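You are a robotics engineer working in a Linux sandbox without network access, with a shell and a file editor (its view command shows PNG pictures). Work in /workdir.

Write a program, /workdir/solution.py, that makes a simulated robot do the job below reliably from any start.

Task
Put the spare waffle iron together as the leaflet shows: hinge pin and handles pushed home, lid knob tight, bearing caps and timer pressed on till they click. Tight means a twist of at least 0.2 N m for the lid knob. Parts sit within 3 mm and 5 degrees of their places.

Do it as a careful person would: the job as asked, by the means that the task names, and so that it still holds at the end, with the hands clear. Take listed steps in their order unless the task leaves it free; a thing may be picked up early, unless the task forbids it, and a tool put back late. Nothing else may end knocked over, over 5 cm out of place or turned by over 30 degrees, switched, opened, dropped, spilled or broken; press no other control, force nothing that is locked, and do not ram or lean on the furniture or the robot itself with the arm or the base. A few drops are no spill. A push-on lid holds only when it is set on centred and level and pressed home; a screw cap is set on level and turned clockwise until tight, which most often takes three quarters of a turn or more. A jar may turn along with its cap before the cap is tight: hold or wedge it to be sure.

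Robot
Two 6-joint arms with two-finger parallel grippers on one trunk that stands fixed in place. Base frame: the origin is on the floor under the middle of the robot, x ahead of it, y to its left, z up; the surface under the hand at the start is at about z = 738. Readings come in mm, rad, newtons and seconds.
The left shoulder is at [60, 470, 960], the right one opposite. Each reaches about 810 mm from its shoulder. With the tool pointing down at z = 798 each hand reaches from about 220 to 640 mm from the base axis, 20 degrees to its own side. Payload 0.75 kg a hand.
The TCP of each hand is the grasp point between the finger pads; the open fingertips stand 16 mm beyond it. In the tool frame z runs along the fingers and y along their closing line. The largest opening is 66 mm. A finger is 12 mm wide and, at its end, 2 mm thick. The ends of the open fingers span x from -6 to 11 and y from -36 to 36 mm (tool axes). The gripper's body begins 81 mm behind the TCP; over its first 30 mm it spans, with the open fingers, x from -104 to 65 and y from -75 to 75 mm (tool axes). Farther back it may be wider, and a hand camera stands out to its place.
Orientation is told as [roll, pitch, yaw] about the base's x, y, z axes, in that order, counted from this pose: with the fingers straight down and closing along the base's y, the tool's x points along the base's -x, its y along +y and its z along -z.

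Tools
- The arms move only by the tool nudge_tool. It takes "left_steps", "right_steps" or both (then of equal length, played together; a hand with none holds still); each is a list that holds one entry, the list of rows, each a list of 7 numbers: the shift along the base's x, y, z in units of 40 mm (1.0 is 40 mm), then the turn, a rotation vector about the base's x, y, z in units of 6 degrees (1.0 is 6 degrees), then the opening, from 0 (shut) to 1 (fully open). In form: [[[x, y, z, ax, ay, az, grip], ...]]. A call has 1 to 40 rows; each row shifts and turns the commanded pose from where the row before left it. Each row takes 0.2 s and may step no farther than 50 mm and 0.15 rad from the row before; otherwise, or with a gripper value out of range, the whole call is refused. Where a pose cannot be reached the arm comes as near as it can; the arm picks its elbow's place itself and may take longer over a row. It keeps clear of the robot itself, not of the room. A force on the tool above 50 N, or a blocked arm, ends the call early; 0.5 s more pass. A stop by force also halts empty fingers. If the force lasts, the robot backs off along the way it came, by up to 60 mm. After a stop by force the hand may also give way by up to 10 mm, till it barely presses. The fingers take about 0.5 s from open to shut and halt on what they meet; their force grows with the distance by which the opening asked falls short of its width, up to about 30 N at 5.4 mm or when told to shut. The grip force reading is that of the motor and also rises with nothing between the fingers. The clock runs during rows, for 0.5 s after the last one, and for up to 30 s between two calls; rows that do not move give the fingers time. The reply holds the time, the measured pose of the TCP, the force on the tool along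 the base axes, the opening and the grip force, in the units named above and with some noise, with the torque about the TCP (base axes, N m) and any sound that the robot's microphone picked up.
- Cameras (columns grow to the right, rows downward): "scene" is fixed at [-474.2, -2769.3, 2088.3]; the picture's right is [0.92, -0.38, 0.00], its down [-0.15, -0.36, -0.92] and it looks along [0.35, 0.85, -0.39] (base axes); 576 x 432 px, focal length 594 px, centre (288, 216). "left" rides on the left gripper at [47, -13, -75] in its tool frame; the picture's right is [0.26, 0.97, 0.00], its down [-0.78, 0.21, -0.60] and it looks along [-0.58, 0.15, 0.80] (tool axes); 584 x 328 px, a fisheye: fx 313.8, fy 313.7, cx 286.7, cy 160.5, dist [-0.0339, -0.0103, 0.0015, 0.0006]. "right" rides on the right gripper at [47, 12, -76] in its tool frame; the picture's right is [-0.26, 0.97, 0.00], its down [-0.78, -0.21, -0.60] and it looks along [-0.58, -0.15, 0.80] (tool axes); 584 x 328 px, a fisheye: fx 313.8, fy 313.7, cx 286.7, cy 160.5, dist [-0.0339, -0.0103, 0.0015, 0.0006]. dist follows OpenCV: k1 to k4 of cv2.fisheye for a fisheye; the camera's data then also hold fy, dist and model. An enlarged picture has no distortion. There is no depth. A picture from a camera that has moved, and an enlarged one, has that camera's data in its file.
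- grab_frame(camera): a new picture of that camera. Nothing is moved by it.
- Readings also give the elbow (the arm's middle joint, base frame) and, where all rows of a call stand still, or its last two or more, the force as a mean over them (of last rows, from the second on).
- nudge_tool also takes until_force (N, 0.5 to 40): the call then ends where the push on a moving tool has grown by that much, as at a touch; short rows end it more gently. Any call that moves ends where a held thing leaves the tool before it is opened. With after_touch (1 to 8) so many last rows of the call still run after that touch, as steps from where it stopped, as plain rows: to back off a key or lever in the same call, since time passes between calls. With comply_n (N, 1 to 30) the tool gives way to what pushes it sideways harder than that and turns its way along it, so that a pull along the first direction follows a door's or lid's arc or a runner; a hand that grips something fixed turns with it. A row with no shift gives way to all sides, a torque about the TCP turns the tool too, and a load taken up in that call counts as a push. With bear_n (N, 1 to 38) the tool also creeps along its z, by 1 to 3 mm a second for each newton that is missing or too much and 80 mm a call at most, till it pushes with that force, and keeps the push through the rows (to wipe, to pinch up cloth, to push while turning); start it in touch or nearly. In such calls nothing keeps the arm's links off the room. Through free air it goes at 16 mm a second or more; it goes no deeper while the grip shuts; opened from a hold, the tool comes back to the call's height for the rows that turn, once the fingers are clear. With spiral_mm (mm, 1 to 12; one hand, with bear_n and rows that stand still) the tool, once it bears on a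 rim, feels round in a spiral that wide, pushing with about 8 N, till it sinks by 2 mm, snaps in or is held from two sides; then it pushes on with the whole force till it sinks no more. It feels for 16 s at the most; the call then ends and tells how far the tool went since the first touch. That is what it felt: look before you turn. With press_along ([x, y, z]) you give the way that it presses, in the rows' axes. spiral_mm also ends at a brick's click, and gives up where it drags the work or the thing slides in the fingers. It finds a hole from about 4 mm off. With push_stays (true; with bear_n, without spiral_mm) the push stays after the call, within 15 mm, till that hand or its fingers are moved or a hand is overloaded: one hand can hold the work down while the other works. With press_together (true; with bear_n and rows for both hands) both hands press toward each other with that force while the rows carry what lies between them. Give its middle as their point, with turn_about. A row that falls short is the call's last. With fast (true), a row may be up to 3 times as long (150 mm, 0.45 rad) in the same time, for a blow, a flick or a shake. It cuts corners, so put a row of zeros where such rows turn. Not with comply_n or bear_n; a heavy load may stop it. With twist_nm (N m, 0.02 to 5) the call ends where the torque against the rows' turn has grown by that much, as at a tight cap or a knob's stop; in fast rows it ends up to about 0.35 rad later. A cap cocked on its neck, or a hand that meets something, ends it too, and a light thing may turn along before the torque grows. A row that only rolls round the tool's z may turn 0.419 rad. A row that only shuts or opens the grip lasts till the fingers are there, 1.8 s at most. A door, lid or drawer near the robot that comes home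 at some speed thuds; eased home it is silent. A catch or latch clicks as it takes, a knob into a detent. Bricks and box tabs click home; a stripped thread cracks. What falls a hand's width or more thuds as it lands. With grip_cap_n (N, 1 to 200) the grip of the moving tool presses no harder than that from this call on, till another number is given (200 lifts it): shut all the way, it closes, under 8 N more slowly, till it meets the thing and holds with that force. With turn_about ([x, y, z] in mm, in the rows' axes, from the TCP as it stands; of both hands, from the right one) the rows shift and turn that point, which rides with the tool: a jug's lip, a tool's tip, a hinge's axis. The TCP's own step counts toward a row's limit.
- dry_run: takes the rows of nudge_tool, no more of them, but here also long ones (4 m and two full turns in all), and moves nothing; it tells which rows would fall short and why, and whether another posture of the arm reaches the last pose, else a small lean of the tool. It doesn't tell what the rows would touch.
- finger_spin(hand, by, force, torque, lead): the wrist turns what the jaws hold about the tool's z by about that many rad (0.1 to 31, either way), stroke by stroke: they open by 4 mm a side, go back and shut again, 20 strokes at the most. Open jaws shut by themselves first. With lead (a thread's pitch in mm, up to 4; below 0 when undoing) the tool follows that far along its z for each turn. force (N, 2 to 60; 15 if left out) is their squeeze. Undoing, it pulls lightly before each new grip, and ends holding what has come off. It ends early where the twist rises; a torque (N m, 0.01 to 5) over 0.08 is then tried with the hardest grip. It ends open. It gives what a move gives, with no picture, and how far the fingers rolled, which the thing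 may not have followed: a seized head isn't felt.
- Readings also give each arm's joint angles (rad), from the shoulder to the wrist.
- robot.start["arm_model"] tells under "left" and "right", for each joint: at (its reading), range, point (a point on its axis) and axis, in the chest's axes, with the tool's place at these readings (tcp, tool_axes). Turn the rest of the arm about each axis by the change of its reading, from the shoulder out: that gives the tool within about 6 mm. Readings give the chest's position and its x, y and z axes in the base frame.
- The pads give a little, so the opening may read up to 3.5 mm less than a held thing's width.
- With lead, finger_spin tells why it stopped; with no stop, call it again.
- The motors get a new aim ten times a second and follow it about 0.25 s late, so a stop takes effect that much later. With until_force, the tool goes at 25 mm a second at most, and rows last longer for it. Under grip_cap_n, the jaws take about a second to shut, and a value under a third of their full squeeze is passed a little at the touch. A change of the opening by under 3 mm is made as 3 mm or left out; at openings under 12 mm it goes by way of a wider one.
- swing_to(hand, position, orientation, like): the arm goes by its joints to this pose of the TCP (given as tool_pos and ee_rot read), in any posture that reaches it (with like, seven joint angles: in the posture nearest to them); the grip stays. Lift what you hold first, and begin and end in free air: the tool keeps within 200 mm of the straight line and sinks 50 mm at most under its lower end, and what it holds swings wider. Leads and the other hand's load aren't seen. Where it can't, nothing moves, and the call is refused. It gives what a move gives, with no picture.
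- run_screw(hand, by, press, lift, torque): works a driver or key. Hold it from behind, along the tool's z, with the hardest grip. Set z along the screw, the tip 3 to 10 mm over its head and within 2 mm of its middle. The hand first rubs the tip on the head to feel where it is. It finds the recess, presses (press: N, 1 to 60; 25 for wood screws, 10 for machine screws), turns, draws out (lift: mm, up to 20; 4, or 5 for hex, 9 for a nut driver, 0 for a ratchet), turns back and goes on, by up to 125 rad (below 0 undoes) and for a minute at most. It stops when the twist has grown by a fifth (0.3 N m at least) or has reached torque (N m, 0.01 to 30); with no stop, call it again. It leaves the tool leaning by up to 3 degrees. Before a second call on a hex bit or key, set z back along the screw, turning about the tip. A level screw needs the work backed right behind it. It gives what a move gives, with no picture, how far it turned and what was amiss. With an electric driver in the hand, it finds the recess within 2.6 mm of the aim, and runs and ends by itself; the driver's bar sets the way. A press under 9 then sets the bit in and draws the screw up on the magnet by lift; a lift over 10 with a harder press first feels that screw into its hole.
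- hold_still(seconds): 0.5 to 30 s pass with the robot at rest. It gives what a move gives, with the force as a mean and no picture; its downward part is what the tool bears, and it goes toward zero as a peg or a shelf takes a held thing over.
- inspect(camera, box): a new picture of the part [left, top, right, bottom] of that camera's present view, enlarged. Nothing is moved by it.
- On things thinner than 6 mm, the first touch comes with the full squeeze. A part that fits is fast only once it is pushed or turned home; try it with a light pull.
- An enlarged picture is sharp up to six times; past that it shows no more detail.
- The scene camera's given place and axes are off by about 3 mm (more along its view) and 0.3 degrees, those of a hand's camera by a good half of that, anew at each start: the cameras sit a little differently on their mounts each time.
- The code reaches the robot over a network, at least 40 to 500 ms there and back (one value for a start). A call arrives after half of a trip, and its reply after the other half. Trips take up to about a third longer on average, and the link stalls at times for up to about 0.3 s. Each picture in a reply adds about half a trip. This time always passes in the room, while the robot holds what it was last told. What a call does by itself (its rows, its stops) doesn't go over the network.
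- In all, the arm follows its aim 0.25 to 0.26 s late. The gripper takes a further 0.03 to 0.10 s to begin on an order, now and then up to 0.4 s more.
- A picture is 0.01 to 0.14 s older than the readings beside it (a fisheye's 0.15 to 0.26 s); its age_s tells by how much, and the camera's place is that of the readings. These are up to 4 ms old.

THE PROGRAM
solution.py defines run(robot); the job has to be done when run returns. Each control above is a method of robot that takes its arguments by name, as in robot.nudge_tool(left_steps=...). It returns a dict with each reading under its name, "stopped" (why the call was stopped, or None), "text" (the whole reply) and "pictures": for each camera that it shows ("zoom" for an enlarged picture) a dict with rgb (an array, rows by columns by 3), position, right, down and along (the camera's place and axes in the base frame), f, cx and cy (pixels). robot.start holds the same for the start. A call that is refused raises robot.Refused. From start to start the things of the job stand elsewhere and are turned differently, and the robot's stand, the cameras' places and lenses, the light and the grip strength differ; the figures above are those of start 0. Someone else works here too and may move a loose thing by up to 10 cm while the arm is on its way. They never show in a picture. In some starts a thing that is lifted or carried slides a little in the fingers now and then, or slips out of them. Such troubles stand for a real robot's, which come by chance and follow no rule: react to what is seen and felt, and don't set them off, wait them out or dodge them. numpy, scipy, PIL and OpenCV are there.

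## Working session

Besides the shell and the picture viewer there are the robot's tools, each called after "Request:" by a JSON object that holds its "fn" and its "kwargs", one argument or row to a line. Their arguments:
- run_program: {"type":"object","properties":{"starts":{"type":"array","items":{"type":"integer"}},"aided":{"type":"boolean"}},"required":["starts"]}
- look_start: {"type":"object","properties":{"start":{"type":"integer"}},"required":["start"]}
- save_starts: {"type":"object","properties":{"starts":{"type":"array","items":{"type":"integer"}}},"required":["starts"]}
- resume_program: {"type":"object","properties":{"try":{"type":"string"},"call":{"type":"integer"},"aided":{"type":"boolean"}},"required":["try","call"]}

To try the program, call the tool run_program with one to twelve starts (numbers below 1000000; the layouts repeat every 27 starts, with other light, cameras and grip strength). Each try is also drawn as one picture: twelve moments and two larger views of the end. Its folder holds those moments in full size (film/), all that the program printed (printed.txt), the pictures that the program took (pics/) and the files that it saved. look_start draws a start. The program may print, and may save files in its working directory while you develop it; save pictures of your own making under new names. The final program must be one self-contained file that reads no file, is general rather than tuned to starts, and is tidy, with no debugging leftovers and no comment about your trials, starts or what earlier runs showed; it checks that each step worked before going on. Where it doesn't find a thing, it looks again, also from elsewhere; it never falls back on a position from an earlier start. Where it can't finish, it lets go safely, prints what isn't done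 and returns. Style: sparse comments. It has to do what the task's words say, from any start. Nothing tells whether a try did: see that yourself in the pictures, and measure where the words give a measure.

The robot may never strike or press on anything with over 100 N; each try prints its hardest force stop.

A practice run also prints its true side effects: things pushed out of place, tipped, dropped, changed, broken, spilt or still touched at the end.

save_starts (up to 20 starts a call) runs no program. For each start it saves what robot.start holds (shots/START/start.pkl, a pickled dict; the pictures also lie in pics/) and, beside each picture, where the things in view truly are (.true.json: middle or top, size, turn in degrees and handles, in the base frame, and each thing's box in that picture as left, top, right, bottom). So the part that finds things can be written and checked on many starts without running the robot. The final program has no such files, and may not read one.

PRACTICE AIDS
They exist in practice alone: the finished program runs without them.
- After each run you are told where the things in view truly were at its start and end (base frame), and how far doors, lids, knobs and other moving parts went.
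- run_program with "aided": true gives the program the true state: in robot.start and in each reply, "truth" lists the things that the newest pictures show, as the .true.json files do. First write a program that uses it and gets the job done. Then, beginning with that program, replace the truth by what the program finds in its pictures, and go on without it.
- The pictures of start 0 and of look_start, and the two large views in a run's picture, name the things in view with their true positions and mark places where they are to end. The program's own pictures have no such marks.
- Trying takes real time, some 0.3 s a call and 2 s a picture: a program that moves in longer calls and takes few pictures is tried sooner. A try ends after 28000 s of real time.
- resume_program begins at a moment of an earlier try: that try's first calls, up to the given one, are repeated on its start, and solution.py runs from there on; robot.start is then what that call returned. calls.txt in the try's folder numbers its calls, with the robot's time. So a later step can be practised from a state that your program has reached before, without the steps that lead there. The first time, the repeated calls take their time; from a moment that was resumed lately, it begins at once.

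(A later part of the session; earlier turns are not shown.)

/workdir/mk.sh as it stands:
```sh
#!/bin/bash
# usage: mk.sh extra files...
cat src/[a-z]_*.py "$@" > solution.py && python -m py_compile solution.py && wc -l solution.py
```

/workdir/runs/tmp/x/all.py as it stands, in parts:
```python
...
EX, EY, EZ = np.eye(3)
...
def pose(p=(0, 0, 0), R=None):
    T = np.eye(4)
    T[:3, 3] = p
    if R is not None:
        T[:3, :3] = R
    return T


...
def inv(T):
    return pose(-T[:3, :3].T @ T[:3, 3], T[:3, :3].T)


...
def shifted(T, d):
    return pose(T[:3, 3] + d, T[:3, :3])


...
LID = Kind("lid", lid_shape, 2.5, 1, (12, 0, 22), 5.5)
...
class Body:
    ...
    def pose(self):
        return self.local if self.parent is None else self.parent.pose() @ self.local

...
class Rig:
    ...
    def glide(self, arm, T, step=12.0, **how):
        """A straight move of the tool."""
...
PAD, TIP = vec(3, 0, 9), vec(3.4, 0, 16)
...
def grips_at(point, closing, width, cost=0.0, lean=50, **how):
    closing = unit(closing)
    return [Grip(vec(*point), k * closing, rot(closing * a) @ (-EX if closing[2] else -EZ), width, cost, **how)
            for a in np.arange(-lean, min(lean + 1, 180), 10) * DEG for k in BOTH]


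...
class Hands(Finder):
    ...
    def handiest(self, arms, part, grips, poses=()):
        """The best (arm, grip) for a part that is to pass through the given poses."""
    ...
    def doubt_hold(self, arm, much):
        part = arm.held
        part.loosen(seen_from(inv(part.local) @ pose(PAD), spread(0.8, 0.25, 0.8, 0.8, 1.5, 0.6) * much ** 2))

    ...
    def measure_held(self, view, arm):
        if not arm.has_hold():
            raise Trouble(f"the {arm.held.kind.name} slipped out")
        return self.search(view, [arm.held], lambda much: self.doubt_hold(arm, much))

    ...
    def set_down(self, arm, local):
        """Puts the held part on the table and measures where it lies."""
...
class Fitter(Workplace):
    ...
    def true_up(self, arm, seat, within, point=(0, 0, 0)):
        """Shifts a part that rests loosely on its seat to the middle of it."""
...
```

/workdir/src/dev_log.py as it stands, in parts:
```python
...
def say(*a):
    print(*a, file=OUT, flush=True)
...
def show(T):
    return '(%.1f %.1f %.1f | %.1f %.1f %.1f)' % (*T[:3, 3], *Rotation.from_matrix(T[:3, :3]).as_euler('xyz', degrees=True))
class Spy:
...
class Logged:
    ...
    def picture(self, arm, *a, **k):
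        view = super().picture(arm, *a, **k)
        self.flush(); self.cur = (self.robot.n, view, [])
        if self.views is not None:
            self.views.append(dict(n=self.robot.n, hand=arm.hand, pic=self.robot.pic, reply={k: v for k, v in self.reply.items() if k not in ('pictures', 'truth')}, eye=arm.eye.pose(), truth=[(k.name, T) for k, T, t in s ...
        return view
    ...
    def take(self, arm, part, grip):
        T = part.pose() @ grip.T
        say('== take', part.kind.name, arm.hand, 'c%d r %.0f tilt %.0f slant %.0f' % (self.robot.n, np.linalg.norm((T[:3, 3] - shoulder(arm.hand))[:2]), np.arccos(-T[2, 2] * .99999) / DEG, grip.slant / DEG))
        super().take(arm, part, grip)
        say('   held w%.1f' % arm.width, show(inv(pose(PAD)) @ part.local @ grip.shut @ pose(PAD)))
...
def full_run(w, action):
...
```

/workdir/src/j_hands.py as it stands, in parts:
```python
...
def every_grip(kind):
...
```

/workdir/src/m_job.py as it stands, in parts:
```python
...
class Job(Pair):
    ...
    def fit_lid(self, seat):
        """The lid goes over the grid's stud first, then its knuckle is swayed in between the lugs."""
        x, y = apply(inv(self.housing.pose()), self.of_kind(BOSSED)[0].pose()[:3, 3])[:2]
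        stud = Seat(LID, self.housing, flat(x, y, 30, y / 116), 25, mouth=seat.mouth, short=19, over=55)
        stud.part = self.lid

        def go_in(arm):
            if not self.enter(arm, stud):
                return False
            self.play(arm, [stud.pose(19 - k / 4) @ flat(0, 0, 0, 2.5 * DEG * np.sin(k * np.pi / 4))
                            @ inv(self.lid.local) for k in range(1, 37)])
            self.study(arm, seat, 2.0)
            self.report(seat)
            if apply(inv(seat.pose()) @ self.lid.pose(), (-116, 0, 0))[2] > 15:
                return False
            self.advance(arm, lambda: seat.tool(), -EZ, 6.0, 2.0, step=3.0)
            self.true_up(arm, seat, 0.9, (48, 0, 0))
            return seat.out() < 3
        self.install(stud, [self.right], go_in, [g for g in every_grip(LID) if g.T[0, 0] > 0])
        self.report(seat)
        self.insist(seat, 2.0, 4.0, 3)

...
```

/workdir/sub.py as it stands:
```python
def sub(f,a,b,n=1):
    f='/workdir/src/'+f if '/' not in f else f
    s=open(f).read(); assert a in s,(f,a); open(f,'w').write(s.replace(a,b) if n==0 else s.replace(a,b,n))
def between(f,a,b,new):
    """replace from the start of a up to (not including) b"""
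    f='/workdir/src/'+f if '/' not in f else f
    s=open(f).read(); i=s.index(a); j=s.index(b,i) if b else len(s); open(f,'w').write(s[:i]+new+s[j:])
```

```bash
cd /workdir && for d in runs/05*; do [ -f $d/out.txt ] && grep -A12 "== take lid right" $d/out.txt | grep "held w" | awk -v d=$d '{ if ($8>3 || $8<-3) print d, $0}'; done; cat bundle.py; cat > exp22.py <<'E'

class Early(Full):
    def prepare(self):
        lid, arm = self.lid, self.right
        for name, grips, swing in (('ends', grips_at((57.75, 0, 43), EX, 34.5, lean=30), True), ('sides', grips_at((48, 0, 43), EY, 22.6, lean=30), False)):
            if name in self.__dict__: continue
            say('GRIP', name)
            self.take(arm, lid, self.handiest([arm], lid, grips)[1])
            def state(tag):
                self.doubt_hold(arm, 4); self.measure_held(self.picture(arm), arm)
                say('   STATE', name, tag, 'w%.1f' % arm.width, show(inv(pose(PAD)) @ lid.local @ arm.hold.shut @ pose(PAD)), [(t['foot_top_z'], t['tilt']) for k, T, t in self.robot.truth if k is LID])
            self.robot.hold_still(seconds=4); state('30')
            if swing:
                T = arm.pose()
                self.glide(arm, shifted(T, 50 * EZ), 17); state('80')
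                for k in range(3):
                    self.glide(arm, shifted(T, (60, 30, 60)), 24)
                    self.glide(arm, shifted(T, (0, 0, 30)), 24)
                    self.glide(arm, shifted(T, (0, 0, 90)), 24); state('swung')
                self.robot.hold_still(seconds=30); state('waited')
            self.set_down(arm, lid.rested); setattr(self, name, 1)
    def assemble(self, steps):
        pass
    def check_over(self, steps):
        pass
def run(robot):
    w = Early(Spy(robot)); w.moves = []
    full_run(w, w.work)
E
./mk.sh src/dev_log.py exp22.py
```

```text
runs/051_start32    held w23.8 (-1.3 -0.2 0.5 | -0.1 7.7 -0.2)
runs/055_start54    held w23.7 (0.5 -0.2 0.0 | -0.3 6.2 0.3)
runs/055_start75    held w23.7 (-0.1 -0.1 0.5 | 0.1 6.6 -0.0)
runs/058_start63    held w23.8 (0.5 -0.1 0.5 | -0.0 -9.0 0.2)
runs/058_start63    held w23.8 (0.7 -0.1 1.2 | -0.0 9.9 -0.3)
from calib import *
import scipy.sparse as sp, scipy.sparse.linalg as spl
CNT={}
def buildc(name,p,fresh=False):
    fn,p0,step,off,fix=MODELS[name]; s=Shape(step)
    if not fresh:
        it=iter(CNT[name]); s.count=lambda l: next(it)
    else:
        CNT[name]=[]; c=s.count; s.count=lambda l:(CNT[name].append(c(l)),CNT[name][-1])[1]
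    fn(p,s); return s.done()
PICS=[]; OBJ={}
for s in (3,7,12):
    L=pickle.load(open(f'runs/008_start{s}/log.pkl','rb')); OBJ[s]=things(L); cams=pickle.load(open(f'tmp/cams{s}.pkl','rb'))
    for i,(W,H,q) in cams.items():
        if q>0.5: PICS.append(dict(s=s,i=i,e=L[i],W=W))
O0={s:[T.copy() for n,T in o] for s,o in OBJ.items()}
P={n:dict(MODELS[n][1]) for n in MODELS}; P0={n:dict(P[n]) for n in P}
keys=[(n,k) for n in P for k in P[n] if k not in MODELS[n][4]]; KI={k:i for i,k in enumerate(keys)}
OI={}; N=len(keys)
for s in OBJ:
    for k in range(len(OBJ[s])): OI[s,k]=N; N+=3
for p in PICS:
    e=p['e']; v=View(e['pic']); mask(v,inv(tool_of(e['r'],e['hand']))@v.cam.T,e['r'][e['hand']+'_gripper_width'],4); v.img=v.img.astype(np.float32); p['v']=v
for it,(reach,bl) in enumerate(((5,1.5),(4,1.3),(4,1.1),(3,1),(3,.9),(3,.8),(3,.8),(3,.7))):
    SH={n:buildc(n,P[n],True) for n in P}; DS={(n,k):buildc(n,{**P[n],k:P[n][k]+0.01}) for n,k in keys}
    A=np.zeros((N,N)); b=np.zeros(N); st=[]
    for (n,k),i in KI.items(): A[i,i]+=1/1.0**2; b[i]+=(P0[n][k]-P[n][k])/1.0**2
    for (s,k),i in OI.items():
        x=log6(inv(OBJ[s][k][1])@O0[s][k])[[0,1,5]]; w=1/vec(3 if OBJ[s][k][0] in ('iron lid','iron housing') else .3,.3,.3*DEG if OBJ[s][k][0]!='iron lid' else DEG)**2; A[i:i+3,i:i+3]+=np.diag(w); b[i:i+3]+=w*x
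    for p in PICS:
        obj=OBJ[p['s']]; W=p['W']; Js=[];ds=[];ws=[]
        for t in traces(p['v'],W,obj,SH):
            n,T=obj[t.k]; C=inv(W)@T; t.search(reach); d,w=t.pull(C,bl); S=t.slopes(C); J=np.zeros((len(d),N+6)); J[:,N:]=-S@adj(inv(C)); i=OI[p['s'],t.k]; J[:,i:i+3]=S[:,[0,1,5]]
            eye=inv(C)[:3,3]
            for k in P[n]:
                if (n,k) in KI:
                    dX=(DS[n,k].P[t.index]-SH[n].P[t.index])
                    if np.any(DS[n,k].r!=SH[n].r): dX=DS[n,k].facing(eye)[0][t.index]-t.X
                    J[:,KI[n,k]]=(dX*100*S[:,:3]).sum(1)
            Js.append(J); ds.append(d); ws.append(w*t.weight); st.append(d[w>.5])
        J=np.vstack(Js); d=np.concatenate(ds); w=np.concatenate(ws); H=(J.T*w)@J; g=(J.T*w)@d
        Hc=H[N:,N:]+np.diag(np.r_[[1/15**2]*3,[1/0.1**2]*3]); K=np.linalg.solve(Hc,H[N:,:N]); k0=np.linalg.solve(Hc,g[N:]); p['K']=(K,k0); p['H']=Hc
        A+=H[:N,:N]-H[:N,N:]@K; b+=g[:N]-H[:N,N:]@k0
    x=np.linalg.solve(A,b)*1.4
    for (n,k),i in KI.items(): P[n][k]+=x[i]
    for (s,k),i in OI.items(): OBJ[s][k]=(OBJ[s][k][0],OBJ[s][k][1]@flat(x[i],x[i+1],0,x[i+2]))
    for p in PICS: K,k0=p['K']; p['W']=twist(p['W'],1.4*k0-K@x)
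    print(it,np.std(np.concatenate(st)),len(np.concatenate(st)),flush=True)
sd=np.sqrt(np.diag(np.linalg.inv(A)))
for n in P: print(n,' '.join('%s=%.1f%s'%(k,v,'' if (n,k) not in KI or sd[KI[n,k]]<.3 else '?') for k,v in P[n].items()))
for s in OBJ: print([(n[:8],log6(inv(T0)@T)[[0,1]].round(1).tolist()) for (n,T),T0 in zip(OBJ[s],O0[s]) if n in('iron lid','iron housing','waffle iron frame')])
pickle.dump(P,open('dims1.pkl','wb'))
pickle.dump([dict(s=p['s'],i=p['i'],W=p['W'],H=p['H'],hand=p['e']['hand'],r=p['e']['r'],cmd=p['e']['cmd'],tag=p['e']['tag'],given=p['v'].cam.T) for p in PICS],open('tmp/bundle.pkl','wb'))
3816 solution.py
```

Request:
{"fn": "run_program", "kwargs": {
  "starts": [54,63,17,22],
  "aided": true
}}

```text
start 54: the program ran to its end; ended at 350 s after 161 calls; force stops 0; side effects: none; picture: runs/059_start54/film.png
truly, at the start (base frame, mm): waffle iron frame middle [591.0, -114.0, 790.0], turned -84.0 degrees; drip pan middle [762.0, -538.0, 754.0], turned -130.0 degrees; bearing block middle [337.0, -168.0, 758.0], turned -98.0 degrees; bearing block middle [457.0, -283.0, 758.0], turned 61.0 degrees; iron housing middle [337.0, 285.0, 762.0], turned 95.0 degrees; eared waffle grid middle [585.0, 185.0, 750.0], turned -87.0 degrees; bossed waffle grid middle [655.0, 441.0, 767.0], turned -12.0 degrees; iron lid middle [451.0, -560.0, 761.0], turned -77.0 degrees; hinge pin middle [332.0, -308.0, 748.0], turned -157.0 degrees; iron handle middle [393.0, -88.0, 748.0], turned -22.0 degrees; iron handle middle [699.0, -331.0, 748.0], turned -7.0 degrees; bearing cap middle [373.0, 3.0, 756.0], turned -58.0 degrees; bearing cap middle [272.0, -40.0, 756.0], turned 150.0 degrees; lid knob middle [310.0, -113.0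, 748.0], turned -140.0 degrees; clip-on timer middle [423.0, -191.0, 748.0], turned -64.0 degrees
truly, at the end (base frame, mm): waffle iron frame middle [591.0, -114.0, 790.0], turned -84.0 degrees; drip pan middle [762.0, -538.0, 754.0], turned -130.0 degrees; bearing block middle [337.0, -168.0, 758.0], turned -98.0 degrees; bearing block middle [457.0, -283.0, 758.0], turned 61.0 degrees; iron housing middle [337.0, 285.0, 762.0], turned 95.0 degrees; eared waffle grid middle [585.0, 185.0, 750.0], turned -87.0 degrees; bossed waffle grid middle [655.0, 441.0, 767.0], turned -12.0 degrees; iron lid middle [450.0, -561.0, 761.0], turned -77.0 degrees; hinge pin middle [332.0, -308.0, 748.0], turned -157.0 degrees; iron handle middle [393.0, -88.0, 748.0], turned -22.0 degrees; iron handle middle [699.0, -331.0, 748.0], turned -7.0 degrees; bearing cap middle [373.0, 3.0, 756.0], turned -58.0 degrees; bearing cap middle [272.0, -40.0, 756.0], turned 150.0 degrees; lid knob middle [310.0, -113.0, 748.0], turned -140.0 degrees; clip-on timer middle [423.0, -191.0, 748.0], turned -64.0 degrees

start 63: the program ran to its end; ended at 338 s after 165 calls; force stops 0; side effects: none; picture: runs/059_start63/film.png
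truly, at the start (base frame, mm): waffle iron frame middle [596.0, -82.0, 788.0], turned -95.0 degrees; drip pan middle [670.0, -544.0, 752.0], turned 143.0 degrees; bearing block middle [257.0, -110.0, 756.0], turned 9.0 degrees; bearing block middle [425.0, -63.0, 756.0], turned 155.0 degrees; iron housing middle [377.0, 347.0, 761.0], turned -95.0 degrees; eared waffle grid middle [678.0, 252.0, 749.0], turned -89.0 degrees; bossed waffle grid middle [710.0, 470.0, 765.0], turned -9.0 degrees; iron lid middle [346.0, -464.0, 759.0], turned -94.0 degrees; hinge pin middle [262.0, -194.0, 746.0], turned 176.0 degrees; iron handle middle [640.0, -313.0, 746.0], turned 177.0 degrees; iron handle middle [532.0, -351.0, 746.0], turned 145.0 degrees; bearing cap middle [320.0, -166.0, 754.0], turned 28.0 degrees; bearing cap middle [409.0, 8.0, 754.0], turned 26.0 degrees; lid knob middle [346.0, -43.0, 747.0], turned 52.0 degrees; clip-on timer middle [424.0, -198.0, 746.0], turned 148.0 degrees
truly, at the end (base frame, mm): waffle iron frame middle [596.0, -82.0, 788.0], turned -95.0 degrees; drip pan middle [670.0, -544.0, 752.0], turned 143.0 degrees; bearing block middle [257.0, -110.0, 756.0], turned 9.0 degrees; bearing block middle [425.0, -63.0, 756.0], turned 155.0 degrees; iron housing middle [377.0, 347.0, 761.0], turned -95.0 degrees; eared waffle grid middle [678.0, 252.0, 749.0], turned -89.0 degrees; bossed waffle grid middle [710.0, 470.0, 765.0], turned -9.0 degrees; iron lid middle [344.0, -461.0, 759.0], turned -95.0 degrees; hinge pin middle [262.0, -194.0, 746.0], turned 176.0 degrees; iron handle middle [640.0, -313.0, 746.0], turned 177.0 degrees; iron handle middle [532.0, -351.0, 746.0], turned 145.0 degrees; bearing cap middle [320.0, -166.0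, 754.0], turned 28.0 degrees; bearing cap middle [409.0, 8.0, 754.0], turned 26.0 degrees; lid knob middle [346.0, -43.0, 747.0], turned 52.0 degrees; clip-on timer middle [424.0, -198.0, 746.0], turned 148.0 degrees

start 17: the program ran to its end; ended at 303 s after 155 calls; force stops 0; side effects: none; picture: runs/059_start17/film.png
truly, at the start (base frame, mm): waffle iron frame middle [630.0, -215.0, 793.0], turned -89.0 degrees; drip pan middle [704.0, -694.0, 757.0], turned 119.0 degrees; bearing block middle [378.0, -106.0, 761.0], turned -138.0 degrees; bearing block middle [425.0, -229.0, 761.0], turned 94.0 degrees; iron housing middle [363.0, 165.0, 766.0], turned -86.0 degrees; eared waffle grid middle [617.0, 94.0, 754.0], turned -86.0 degrees; bossed waffle grid middle [688.0, 318.0, 770.0], turned 93.0 degrees; iron lid middle [441.0, -627.0, 764.0], turned -83.0 degrees; hinge pin middle [295.0, -229.0, 751.0], turned 173.0 degrees; iron handle middle [436.0, -340.0, 751.0], turned -78.0 degrees; iron handle middle [735.0, -517.0, 751.0], turned -169.0 degrees; bearing cap middle [458.0, -95.0, 759.0], turned -76.0 degrees; bearing cap middle [361.0, -220.0, 759.0], turned -116.0 degrees; lid knob middle [448.0, -159.0, 752.0], turned -20.0 degrees; clip-on timer middle [595.0, -491.0, 751.0], turned -56.0 degrees
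truly, at the end (base frame, mm): waffle iron frame middle [630.0, -215.0, 793.0], turned -89.0 degrees; drip pan middle [704.0, -694.0, 757.0], turned 119.0 degrees; bearing block middle [378.0, -106.0, 761.0], turned -138.0 degrees; bearing block middle [425.0, -229.0, 761.0], turned 94.0 degrees; iron housing middle [363.0, 165.0, 766.0], turned -86.0 degrees; eared waffle grid middle [617.0, 94.0, 754.0], turned -86.0 degrees; bossed waffle grid middle [688.0, 318.0, 770.0], turned 93.0 degrees; iron lid middle [440.0, -628.0, 764.0], turned -83.0 degrees; hinge pin middle [295.0, -229.0, 751.0], turned 173.0 degrees; iron handle middle [436.0, -340.0, 751.0], turned -78.0 degrees; iron handle middle [735.0, -517.0, 751.0], turned -169.0 degrees; bearing cap middle [458.0, -95.0, 759.0], turned -76.0 degrees; bearing cap middle [361.0, -220.0, 759.0], turned -116.0 degrees; lid knob middle [448.0, -159.0, 752.0], turned -20.0 degrees; clip-on timer middle [595.0, -491.0, 751.0], turned -56.0 degrees

start 22: the program ran to its end; ended at 338 s after 185 calls; force stops 0; side effects: none; picture: runs/059_start22/film.png
truly, at the start (base frame, mm): waffle iron frame middle [615.0, -151.0, 801.0], turned -91.0 degrees; drip pan middle [694.0, -622.0, 765.0], turned -114.0 degrees; bearing block middle [449.0, -39.0, 769.0], turned -43.0 degrees; bearing block middle [348.0, -273.0, 769.0], turned 32.0 degrees; iron housing middle [387.0, 245.0, 774.0], turned -87.0 degrees; eared waffle grid middle [632.0, 145.0, 762.0], turned -91.0 degrees; bossed waffle grid middle [646.0, 377.0, 778.0], turned 116.0 degrees; iron lid middle [374.0, -553.0, 772.0], turned -90.0 degrees; hinge pin middle [374.0, -323.0, 759.0], turned 90.0 degrees; iron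 handle middle [643.0, -410.0, 759.0], turned -27.0 degrees; iron handle middle [554.0, -407.0, 759.0], turned -80.0 degrees; bearing cap middle [391.0, -21.0, 767.0], turned -13.0 degrees; bearing cap middle [458.0, -249.0, 767.0], turned 138.0 degrees; lid knob middle [284.0, -186.0, 760.0], turned -87.0 degrees; clip-on timer middle [377.0, -204.0, 759.0], turned 120.0 degrees
truly, at the end (base frame, mm): waffle iron frame middle [615.0, -151.0, 801.0], turned -91.0 degrees; drip pan middle [694.0, -622.0, 765.0], turned -114.0 degrees; bearing block middle [449.0, -39.0, 769.0], turned -43.0 degrees; bearing block middle [348.0, -273.0, 769.0], turned 32.0 degrees; iron housing middle [387.0, 245.0, 774.0], turned -87.0 degrees; eared waffle grid middle [632.0, 145.0, 762.0], turned -91.0 degrees; bossed waffle grid middle [646.0, 377.0, 778.0], turned 116.0 degrees; iron lid middle [371.0, -547.0, 772.0], turned -92.0 degrees; hinge pin middle [374.0, -323.0, 759.0], turned 90.0 degrees; iron handle middle [643.0, -410.0, 759.0], turned -27.0 degrees; iron handle middle [554.0, -407.0, 759.0], turned -80.0 degrees; bearing cap middle [391.0, -21.0, 767.0], turned -13.0 degrees; bearing cap middle [458.0, -249.0, 767.0], turned 138.0 degrees; lid knob middle [284.0, -186.0, 760.0], turned -87.0 degrees; clip-on timer middle [377.0, -204.0, 759.0], turned 120.0 degrees
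```

```bash
cd /workdir; for d in runs/059_*; do echo $d; grep -E "GRIP|STATE|held w|TROUBLE|!!|== take" $d/out.txt | cut -c1-150; done
```

```text
runs/059_start17
GRIP ends
== take lid right c88 r 414 tilt 0 slant 0
   held w35.7 (-0.2 -0.3 -0.4 | -0.4 -0.8 -0.3)
   STATE ends 30 w35.7 (-0.2 -0.6 -0.3 | -0.4 -0.9 -0.4) [([770.0, 817.0], 0)]
   STATE ends 80 w35.7 (-0.3 -0.5 -0.3 | -0.4 -0.8 -0.4) [([821.0, 868.0], 0)]
   STATE ends swung w35.7 (-0.3 -0.6 -0.3 | -0.4 -0.9 -0.4) [([859.0, 906.0], 0)]
   STATE ends swung w35.7 (-0.3 -0.5 -0.3 | -0.3 -0.9 -0.4) [([859.0, 906.0], 0)]
   STATE ends swung w35.7 (-0.3 -0.5 -0.2 | -0.3 -0.9 -0.3) [([858.0, 905.0], 0)]
   STATE ends waited w35.7 (-0.5 -0.5 -0.1 | -0.3 -0.8 -0.3) [([858.0, 905.0], 0)]
GRIP sides
== take lid right c128 r 410 tilt 0 slant 0
   held w23.7 (0.2 -0.2 0.3 | -0.5 0.2 0.3)
   STATE sides 30 w23.7 (0.1 -0.4 0.4 | -0.6 0.2 0.2) [([767.0, 819.0], 1)]
runs/059_start22
GRIP ends
== take lid right c117 r 324 tilt 0 slant 0
   held w35.9 (-1.7 -0.3 0.1 | -0.1 -0.0 -0.2)
   STATE ends 30 w35.9 (-2.7 -1.9 1.8 | -0.7 0.0 -0.3) [([774.0, 823.0], 1)]
   STATE ends 80 w35.9 (-2.9 -2.4 2.2 | -1.0 -0.0 -0.3) [([824.0, 874.0], 1)]
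   STATE ends swung w35.9 (-2.7 -3.0 1.7 | -2.5 -0.6 -0.8) [([861.0, 913.0], 1)]
   STATE ends swung w35.9 (-3.2 -3.9 2.6 | -3.3 -0.7 -1.0) [([863.0, 912.0], 1)]
   STATE ends swung w35.9 (-3.2 -4.2 2.8 | -3.6 -0.8 -1.1) [([861.0, 913.0], 1)]
   STATE ends waited w35.9 (-3.2 -4.3 2.9 | -3.5 -0.8 -1.0) [([862.0, 913.0], 1)]
GRIP sides
== take lid right c159 r 317 tilt 0 slant 0
   held w23.7 (-0.5 -0.1 1.5 | 0.9 0.4 -0.1)
   STATE sides 30 w23.7 (-0.7 -0.3 1.8 | 0.9 0.3 -0.1) [([775.0, 823.0], 0)]
runs/059_start54
GRIP ends
== take lid right c94 r 401 tilt 0 slant 0
   held w35.7 (-1.1 -0.3 0.6 | 0.1 -1.3 -0.1)
   STATE ends 30 w35.7 (-1.2 -0.6 0.8 | -0.0 -1.3 -0.2) [([766.0, 814.0], 0)]
   STATE ends 80 w35.7 (-1.2 -0.7 0.8 | -0.1 -1.4 -0.2) [([818.0, 865.0], 0)]
   STATE ends swung w35.7 (-1.1 -0.6 0.8 | -0.0 -1.5 -0.2) [([855.0, 903.0], 0)]
   STATE ends swung w35.7 (-1.1 -0.6 0.9 | -0.0 -1.5 -0.2) [([855.0, 903.0], 0)]
   STATE ends swung w35.7 (-1.1 -0.6 1.0 | -0.0 -1.6 -0.2) [([856.0, 904.0], 0)]
   STATE ends waited w35.7 (-1.0 -0.5 1.0 | 0.1 -1.6 -0.2) [([856.0, 905.0], 0)]
GRIP sides
== take lid right c134 r 396 tilt 0 slant 0
   held w23.7 (1.1 -0.1 -0.5 | 0.1 -7.6 0.2)
   STATE sides 30 w23.7 (1.1 -0.3 -0.3 | 0.1 -8.7 0.0) [([734.0, 849.0], 10)]
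runs/059_start63
GRIP ends
== take lid right c93 r 293 tilt 0 slant 0
   held w35.9 (1.3 -0.1 -0.4 | 0.1 -0.4 -0.1)
   STATE ends 30 w35.9 (1.2 -0.3 -0.2 | 0.0 -0.4 -0.1) [([763.0, 810.0], 0)]
   STATE ends 80 w35.9 (1.4 -0.2 -0.4 | -0.1 -0.5 -0.2) [([813.0, 860.0], 0)]
   STATE ends swung w35.9 (1.7 -0.2 -0.4 | -0.1 -0.8 -0.3) [([852.0, 900.0], 0)]
   STATE ends swung w35.9 (1.7 -0.2 -0.4 | -0.1 -0.8 -0.3) [([852.0, 901.0], 1)]
   STATE ends swung w35.9 (1.6 -0.2 -0.4 | -0.1 -0.8 -0.3) [([851.0, 902.0], 1)]
   STATE ends waited w35.9 (1.5 -0.2 -0.4 | -0.0 -0.8 -0.3) [([852.0, 902.0], 1)]
GRIP sides
== take lid right c137 r 292 tilt 0 slant 0
   held w23.8 (-0.8 -0.1 0.4 | -0.1 9.5 -0.1)
   STATE sides 30 w23.8 (-0.8 -0.4 0.4 | -0.1 9.7 -0.3) [([734.0, 844.0], 10)]
```

```bash
cd /workdir && cat > tmp/p.py <<'E'
from sub import *
sub('j_hands.py','grips_at((48, 0, 43), EY, 22.6, lean=30)','grips_at((57.75, 0, 43), EX, 34.6, lean=30)')
sub('m_job.py','self.true_up(arm, seat, 0.9, (48, 0, 0))','self.true_up(arm, seat, 0.9, (58, 0, 0))')
sub('m_job.py','go_in, [g for g in every_grip(LID) if g.T[0, 0] > 0])','go_in)')
E
PYTHONPATH=. python tmp/p.py; cat src/l_pair.py
```

```text
# ---------------------------------------------------------------- parts that take both hands

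OVER = 56
BOTH_GRIPS = {HOUSING: (grips_at((-116, 0, 40), EY, 55, play=5.5), grips_at((232, 0, 22), EY, 14.6, play=10)),
              EARED: ([g for g in every_grip(EARED) if apply(g.T, PAD)[1] > 35],
                      [g for g in every_grip(EARED) if apply(g.T, PAD)[1] < -100])}


def passing(poses, step):
    """The poses on a way through the given ones."""
    found = []
    for A, B in zip(poses, poses[1:]):
        far, turned = gap(A, B)
        n = int(max(far, 300 * turned) / step) + 1
        found += [blend(A, B, (k + 1) / n) for k in range(n)]
    return found


def level_with(T, B):
    return shifted(T, (B - T)[2, 3] * EZ)


class Pair(Fitter):
    def plan_both(self, seat, start, rooms=None):
        """The handiest (cost, left grip, right grip) to bring a part from start to its seat, or None."""
        least, rooms = 0.5 if rooms else -2.0, rooms or [Room(self, arm, False, [seat.part]) for arm in self.arms]
        way = [start, level_with(start, seat.pose(OVER))]
        way += passing([way[1], seat.pose(OVER)], 110) + [seat.pose(seat.short)]
        options = []
        for arm, room, grips in list(zip(self.arms, rooms, BOTH_GRIPS[seat.kind]))[::-1]:
            options.insert(0, [])
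            rated = [(g.cost + self.worst_stance(arm, [T @ g.T for T in way], seat.kind.weight / 2), g) for g in grips]
            for cost, g in sorted(rated, key=lambda r: r[0]):
                if cost < np.inf and len(options[0]) < 5 and arm.joints(start @ g.T @ pose(-55 * EZ)) is not None:
                    first, last = (room.clearance(arm.joints(T @ g.T), g.opening)
                                   for T in (start, seat.pose(seat.short + 3)))
                    if first > least and last > 0.5:
                        cost += max(0, 9 - first) / 12 + max(0, 3 - first) / 4
                        options[0].append((cost, g, apply(g.T, hand_points(g.opening))))
            if not options[0]:
                return None
        pairs = [(a + b, left, right) for a, left, P in options[0] for b, right, Q in options[1]
                 if nearest(cKDTree(P), Q, 50).min() > 48]
        return min(pairs, key=lambda p: p[0], default=None)

    def better_places(self, seat, places):
        """Those poses on the table from which both hands take a part clearly more easily than from where it lies."""
        if seat.part.parent is not self.table:
            return []
        now = self.plan_both(seat, seat.part.pose())
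        rooms = [Room(self, arm, False, [seat.part] + self.loose_small()) for arm in self.arms]
        plans = [(self.plan_both(seat, self.table.pose() @ T, rooms), T) for T in places]
        better = [(plan[0], T) for plan, T in plans if plan and (not now or plan[0] < now[0] - 0.6)]
        return sorted(better, key=lambda p: p[0])

    def stage_housing(self, seat):
        places = self.better_places(seat, [T for _, T in sorted(self.housing_places(), key=lambda p: p[0])[:72:3]])
        if places:
            self.move_large(self.housing, self.left, places)

    def free_way(self, part, goal, room):
        """Stops by which a flat part gets over the table to goal, or None."""
        start, dice, rim = part.pose(), self.belief.dice, part.kind.coarse
        rim = rim[np.linalg.norm(rim[:, :2], axis=1) > 84]
        spare = lambda stops: nearest(room.things, [apply(T, rim) for T in passing([start] + stops, 15)], 22).min(1)
        best = np.inf, [shifted(blend(start, goal, k / 4), (0, 40, 0)) for k in (1, 2, 3)] + [goal]
        for k in range(450):
            stops, step = list(best[1]), dice.randn(4) * (40, 40, 0, 0.4) * dice.rand()
            stops[k % 3] = stops[k % 3] @ flat(*step)
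            best = min(best, (np.sum(1 + np.maximum(0, 22 - spare(stops)) ** 3 / 80), stops), key=lambda b: b[0])
        return best[1] if spare(best[1]).min() > max(3, 8 - 2 * self.tries) else None

    def plan_slide(self, part, goal, room):
        """A grip and the stops by which the left hand draws a part over the table to goal, or None."""
        arm, start = self.left, part.pose()
        stops = self.free_way(part, min(alike(part.kind, goal), key=lambda T: gap(T, start)[1]), room)
        poses = [start] + passing([start] + (stops or []), 25)
        rated = [(g.cost + self.worst_stance(arm, [start @ g.T @ pose(-55 * EZ)] + [T @ g.T for T in poses]), g)
                 for g in every_grip(part.kind) if stops]
        for cost, grip in sorted(rated, key=lambda r: r[0]):
            if cost < np.inf and all(room.clearance(arm.joints(T @ grip.T), grip.opening) > 3 for T in poses):
                return grip, stops
        return None

    def slide(self, arm, part, grip, stops):
        self.reach_for(arm, part, grip)
        self.grasp(arm, part, grip)
        arm.borne, arm.borne_at, arm.touching = part.kind.weight / 4, PAD, None
        try:
            for T in passing([part.pose()] + stops, 90):
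                self.glide(arm, shifted(T, 5 * EZ) @ inv(part.local), 8)
            arm.touching = self.table
            self.advance(arm, lambda: stops[-1] @ inv(part.local), -EZ, 4.0, 2.0)
        finally:
            local = self.laid_like(part, UPRIGHT)
            self.let_go(arm, self.table, local, lying(local, 2.0, 2.0))
        self.sight(arm, part)

    def stage_eared(self, seat):
        """Draws the grid to the frame's front left corner, where the right hand gets at one of its ears."""
        part, corner = seat.part, apply(self.frame.local, (-270, -20, 0))
        places = [T for turn in (25, 40, 55) for _, T in sorted(
            self.spots(part, [flat(0, 0, 0, turn * DEG)], 14, self.loose_small()),
            key=lambda spot: np.linalg.norm(spot[1][:3, 3] - corner))[:40:4]]
        self.face_right(part)
        room = Room(self, self.left, False, [part] + self.loose_small())
        for _, T in self.better_places(seat, places):
            if plan := self.plan_slide(part, self.table.pose() @ T, room):
                swept = [apply(B, EARED.coarse) for B in passing([part.pose()] + plan[1], 25)]
                self.clear_spot(np.vstack(swept + [apply(T, 1.25 * EARED.coarse)]))
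                self.slide(self.left, part, *plan)
                return self.face_right(part)

    def face_right(self, part):
        """Both ears are alike; the one that the right hand takes counts as the front one."""
        if part.pose()[:2, 1] @ (1, 0.5) < 0:
            part.put(part.parent, part.local @ flat(0, 0, 0, np.pi), spread(1.5, 1.5, 0.5, 0.3, 0.3, 1.5))

    def holders(self, part):
        return [arm for arm in self.arms if arm.held is part and arm.has_hold()]

    def carry(self, part, goals, step):
        """Moves a part through some poses with the hands that hold it."""
        arms, now, helper = self.holders(part), part.pose(), self.other(part.parent)
        poses = passing([now] + goals, step)
        paths = {arm: [arm.joints(T @ inv(now) @ arm.pose(), 0.0) for T in poses] for arm in arms}
        if any(q is None for path in paths.values() for q in path):
            raise Trouble(f"the hands do not reach with the {part.kind.name}")
        pad = lambda arm: apply(inv(part.pose()) @ arm.pose(), PAD)
        pivot, was = pad(part.parent), pad(helper)
        if not self.send({arm: arm.rows(path) + arm.still(2) for arm, path in paths.items()}):
            raise Trouble(f"the hands were stopped with the {part.kind.name}")
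        for arm in arms:
            if arm.touching is None:
                arm.learn()
        if helper in arms:
            turn = np.cross(unit(was - pivot), unit(pad(helper) - pivot))
            part.local = part.local @ pose(pivot, rot(turn)) @ pose(-pivot)

    def study_by_both(self, part, much=1.0):
        if len(self.holders(part)) < 2:
            raise Trouble(f"the {part.kind.name} slipped out")
        pivot = pose(apply(inv(part.local), PAD))
        doubt = lambda k: part.loosen(seen_from(pivot, spread(0.8, 0.6, 0.8, 1.0, 0.5, 0.3) * k * k))
        doubt(much)
        for arm in self.arms:
            view = self.picture(arm)
            self.search(view, [part], doubt)
            self.measure_work(view)

    def lower_by_both(self, seat):
        part = seat.part
        for k in range(4):
            for out in (12, 5, 3):
                self.study_by_both(part)
                self.carry(part, [seat.pose(seat.depth + out)], 4)
            for arm in self.arms:
                arm.touching = seat.base
            for out in [*range(seat.depth, int(seat.short) - 1, -3)] + [-2] * (not seat.short):
                sway = [shifted(seat.pose(out + 2), 0.8 * k * seat.across(a)) for a in range(7) if k and out > 3]
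                self.carry(part, sway + [seat.pose(out)], 2)
            self.unsettle()
            self.study_by_both(part)
            self.report(seat)
            if seat.out() < 1.5 * seat.short + 2.5 and seat.turned() < 4:
                return
            self.carry(part, [seat.pose(seat.depth + 12)], 4)
            for arm in self.arms:
                arm.touching = None
        raise Trouble(f"the {part.kind.name} does not go in")

    def share_load(self, part):
        levers = [np.linalg.norm(apply(part.pose(), part.kind.centre) - arm.pose()[:3, 3]) for arm in self.arms]
        for arm, lever in zip(self.arms, levers[::-1]):
            arm.held, arm.slipped, arm.touching = part, False, None
            arm.borne, arm.borne_at = part.kind.weight * lever / sum(levers), PAD

    def bring_by_both(self, seat, lead):
        """Lifts a part over the posts and lowers it into its seat; lead is the hand with the firmer grip."""
        part, start = seat.part, (seat.part.parent, seat.part.local)
        plan = self.plan_both(seat, part.pose())
        if plan is None:
            raise Trouble(f"the hands do not both get at the {part.kind.name}")
        for arm, arm.hold in zip(self.arms, plan[1:]):
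            self.reach_for(arm, part, arm.hold)
        for arm in self.arms:
            arm.grip = 0.0
        self.send({arm: arm.still(5) for arm in self.arms})
        part.put(lead, inv(lead.pose()) @ part.pose(), spread(1, 1, 0.5, 1, 0.5, 0.5))
        self.share_load(part)
        try:
            if len(self.holders(part)) < 2:
                raise Trouble(f"the fingers missed the {part.kind.name}")
            self.carry(part, [shifted(part.pose(), 25 * EZ)], 5)
            self.study_by_both(part, 2)
            self.carry(part, [level_with(start[0].pose() @ start[1], seat.pose(OVER)), seat.pose(OVER)], 11)
            self.lower_by_both(seat)
        except Trouble:
            self.bring_down(seat, start)
            raise

    def bring_down(self, seat, start):
        """Ends a carry that has gone wrong: back at its start if that can be, else where the part is."""
        part, ends = seat.part, [start, (seat.base, seat.local)]
        holders, over_start = self.holders(part), level_with(start[0].pose() @ start[1], seat.pose(OVER))
        below = [end for end in ends if np.linalg.norm((end[0].pose() @ end[1] - part.pose())[:2, 3]) < 20]
        end = None
        try:
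            if len(holders) == 1:
                part.put(holders[0], inv(holders[0].pose()) @ part.pose(), spread(1, 1, 1, 1, 1, 1))
                self.leave(self.other(holders[0]))
                if not below:
                    self.catch_again(part, holders[0])
            if len(self.holders(part)) == 2 and not (below and below[0] is start):
                self.carry(part, [level_with(part.pose(), over_start), over_start], 8)
                below = [start]
            if holders:
                self.carry(part, [below[0][0].pose() @ below[0][1]], 5)
                end = below[0]
        finally:
            if end is None:
                for arm in self.holders(part):
                    low = shifted(self.table.pose(), 30 * EZ)
                    self.advance(arm, lambda: level_with(arm.pose(), low), -EZ, 3.0, step=8.0)
            self.release_by_both(part, *(end or (self.table, self.laid_like(part, UPRIGHT))))
            if end is None:
                self.lose(part)
                self.dropped.append(part.kind)

    def catch_again(self, part, holder):
        """Takes hold again of the end that has slipped from one hand, and lifts it as it was."""
        arm, level, held, fits = self.other(holder), part.pose(), part.local, []
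        holder.touching = part
        views = [self.picture(eye) for eye in self.arms]
        for angle in np.arange(-48, 49, 4) * DEG:
            local = pose(PAD, ry(angle)) @ pose(-PAD) @ held
            cov = seen_from(inv(local) @ pose(PAD), spread(2, 1, 2, 2, 2.5, 2))
            part.put(holder, local, cov)
            if part.centre()[2] < apply(level, part.shape.middle)[2] + 1:
                found = [self.expect(view, part).best(self.belief.dice) for view in views]
                fits.append((sum(max(0, f.worth() - 0.35) * min(f.shown, 120) for f in found), local, cov))
        part.put(holder, *max(fits, key=lambda f: f[0])[1:])
        if not any([self.measure(view, part) for view in views]):
            raise Trouble(f"the {part.kind.name} hangs out of sight")
        _, arm.hold = self.handiest([arm], part, BOTH_GRIPS[part.kind][self.arms.index(arm)], [level])
        self.reach_for(arm, part, arm.hold)
        self.set_grip(arm, 0)
        self.share_load(part)
        if not arm.has_hold():
            raise Trouble(f"the fingers missed the {part.kind.name}")
        self.carry(part, [level], 5)

    def leave(self, arm):
        arm.held, arm.borne = None, 0.0
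        self.relax(arm)
        self.draw_back(arm, arm.hold.opening)

    def release_by_both(self, part, base, local):
        arms = [arm for arm in self.arms if arm.held is part]
        part.put(base, local, spread(2, 2, 2, 2, 1, 1))
        part.fitted = base is not self.table
        for arm in arms:
            arm.borne, arm.held, arm.touching = 0.0, None, part
        self.relax(*arms)
        for arm in arms:
            arm.grip = arm.hold.opening / 66
        self.send({arm: arm.still(4) for arm in arms})
        for arm in arms:
            self.draw_back(arm, arm.hold.opening)
```

```bash
cd /workdir && for s in 64 66; do echo == $s; awk '/#### attempt done=7/{f=1} /#### attempt done=8/{f=0} f' runs/058_start$s/out.txt | grep -E "== take|TROUBLE|####|!!|REPORT" | cut -c1-150; done; grep -n "TROUBLE c407" -B8 runs/058_start63/out.txt | cut -c1-260
```

```text
== 64
#### attempt done=7 eared grid c718 t1313 cpu168
TROUBLE c738 Trouble('the hands do not both get at the eared grid') | <lambda> do_step fit_eared bring_by_both
   REPORT c801 eared grid vs seat (0.3 -0.3 6.1 | 0.0 -0.1 0.1) truth [386.0, -127.0, 866.0] z[853.0, 879.0] yaw -88.0 tilt 0
   REPORT c811 eared grid vs seat (-0.6 0.1 0.7 | 0.5 -0.6 0.2) truth [386.0, -126.0, 860.0] z[847.0, 873.0] yaw -88.0 tilt 0
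   REPORT c814 eared grid vs seat (-0.7 0.1 0.7 | 0.6 -0.5 0.2) truth [386.0, -126.0, 860.0] z[847.0, 873.0] yaw -88.0 tilt 0
   REPORT c821 eared grid vs seat (-0.9 -0.2 0.6 | -0.3 0.2 -0.1) truth [386.0, -126.0, 860.0] z[847.0, 872.0] yaw -88.0 tilt 0
== 66
#### attempt done=7 eared grid c661 t1243 cpu142
TROUBLE c661 Trouble('the hands do not both get at the eared grid') | <lambda> do_step fit_eared bring_by_both
   REPORT c724 eared grid vs seat (1.0 0.7 6.9 | 0.6 -0.5 -0.0) truth [379.0, -131.0, 876.0] z[862.0, 891.0] yaw -89.0 tilt 1
   REPORT c732 eared grid vs seat (-0.3 -0.6 -0.4 | 0.4 0.2 -0.1) truth [378.0, -130.0, 869.0] z[856.0, 883.0] yaw -89.0 tilt 1
   REPORT c735 eared grid vs seat (-0.5 -0.9 -0.3 | 0.3 0.2 -0.1) truth [378.0, -130.0, 869.0] z[856.0, 883.0] yaw -89.0 tilt 1
   REPORT c742 eared grid vs seat (-0.4 -0.7 -0.1 | -0.3 -0.1 -0.4) truth [378.0, -130.0, 869.0] z[857.0, 882.0] yaw -89.0 tilt 0
423-    v394 r drip pan      ok  m0.78 n173 s 3.9 d(1.0 -1.1 -0.7 | 0.0 -0.0 1.2) err [14.84  7.72  0.53] 1.3
424-    v394 r bearing block ok  m0.82 n 95 s 0.5 d(-0.1 0.3 0.1 | -0.0 0.0 0.1) err [15.95  4.4   0.35] -0.2
425-    v394 r bearing block ok  m0.76 n199 s 0.4 d(-0.1 -0.0 0.2 | -0.0 -0.0 -0.1) err [16.03  4.97  0.82] 0.4
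426-      adv c399 r F0.0 left 0.7 off (-1.0 0.0 0.7 | 0.1 0.3 0.1) w19.1 f[-13.   3.   4.] dq[-0.1  0.9 -0.2 -0.1 -0.2  0.4]
427-    v403 r drip pan      ok  m0.82 n 50 s 2.2 d(0.3 2.1 -7.4 | 4.3 -2.9 -1.1) err [15.75  6.23 15.06] -0.3
428-   held w4.7 (0.3 -0.4 1.2 | 4.3 2.8 1.1)
429-   !! call 404 nudge_tool {'stopped': 'stopped in row 12 (right hand): the force on the tool passed its limit at 50 N (the readings are from after the stop); the commanded pose is now the measured one'}
430-   !! call 406 nudge_tool {'stopped': 'stopped in row 3 (right hand): the force on the tool passed its limit at 50 N (the readings are from after the stop); the commanded pose is now the measured one'}
431:TROUBLE c407 Trouble('the right hand was stopped on its way') | <lambda> do_step fit_pan lay_on install line_up make_way travel
```

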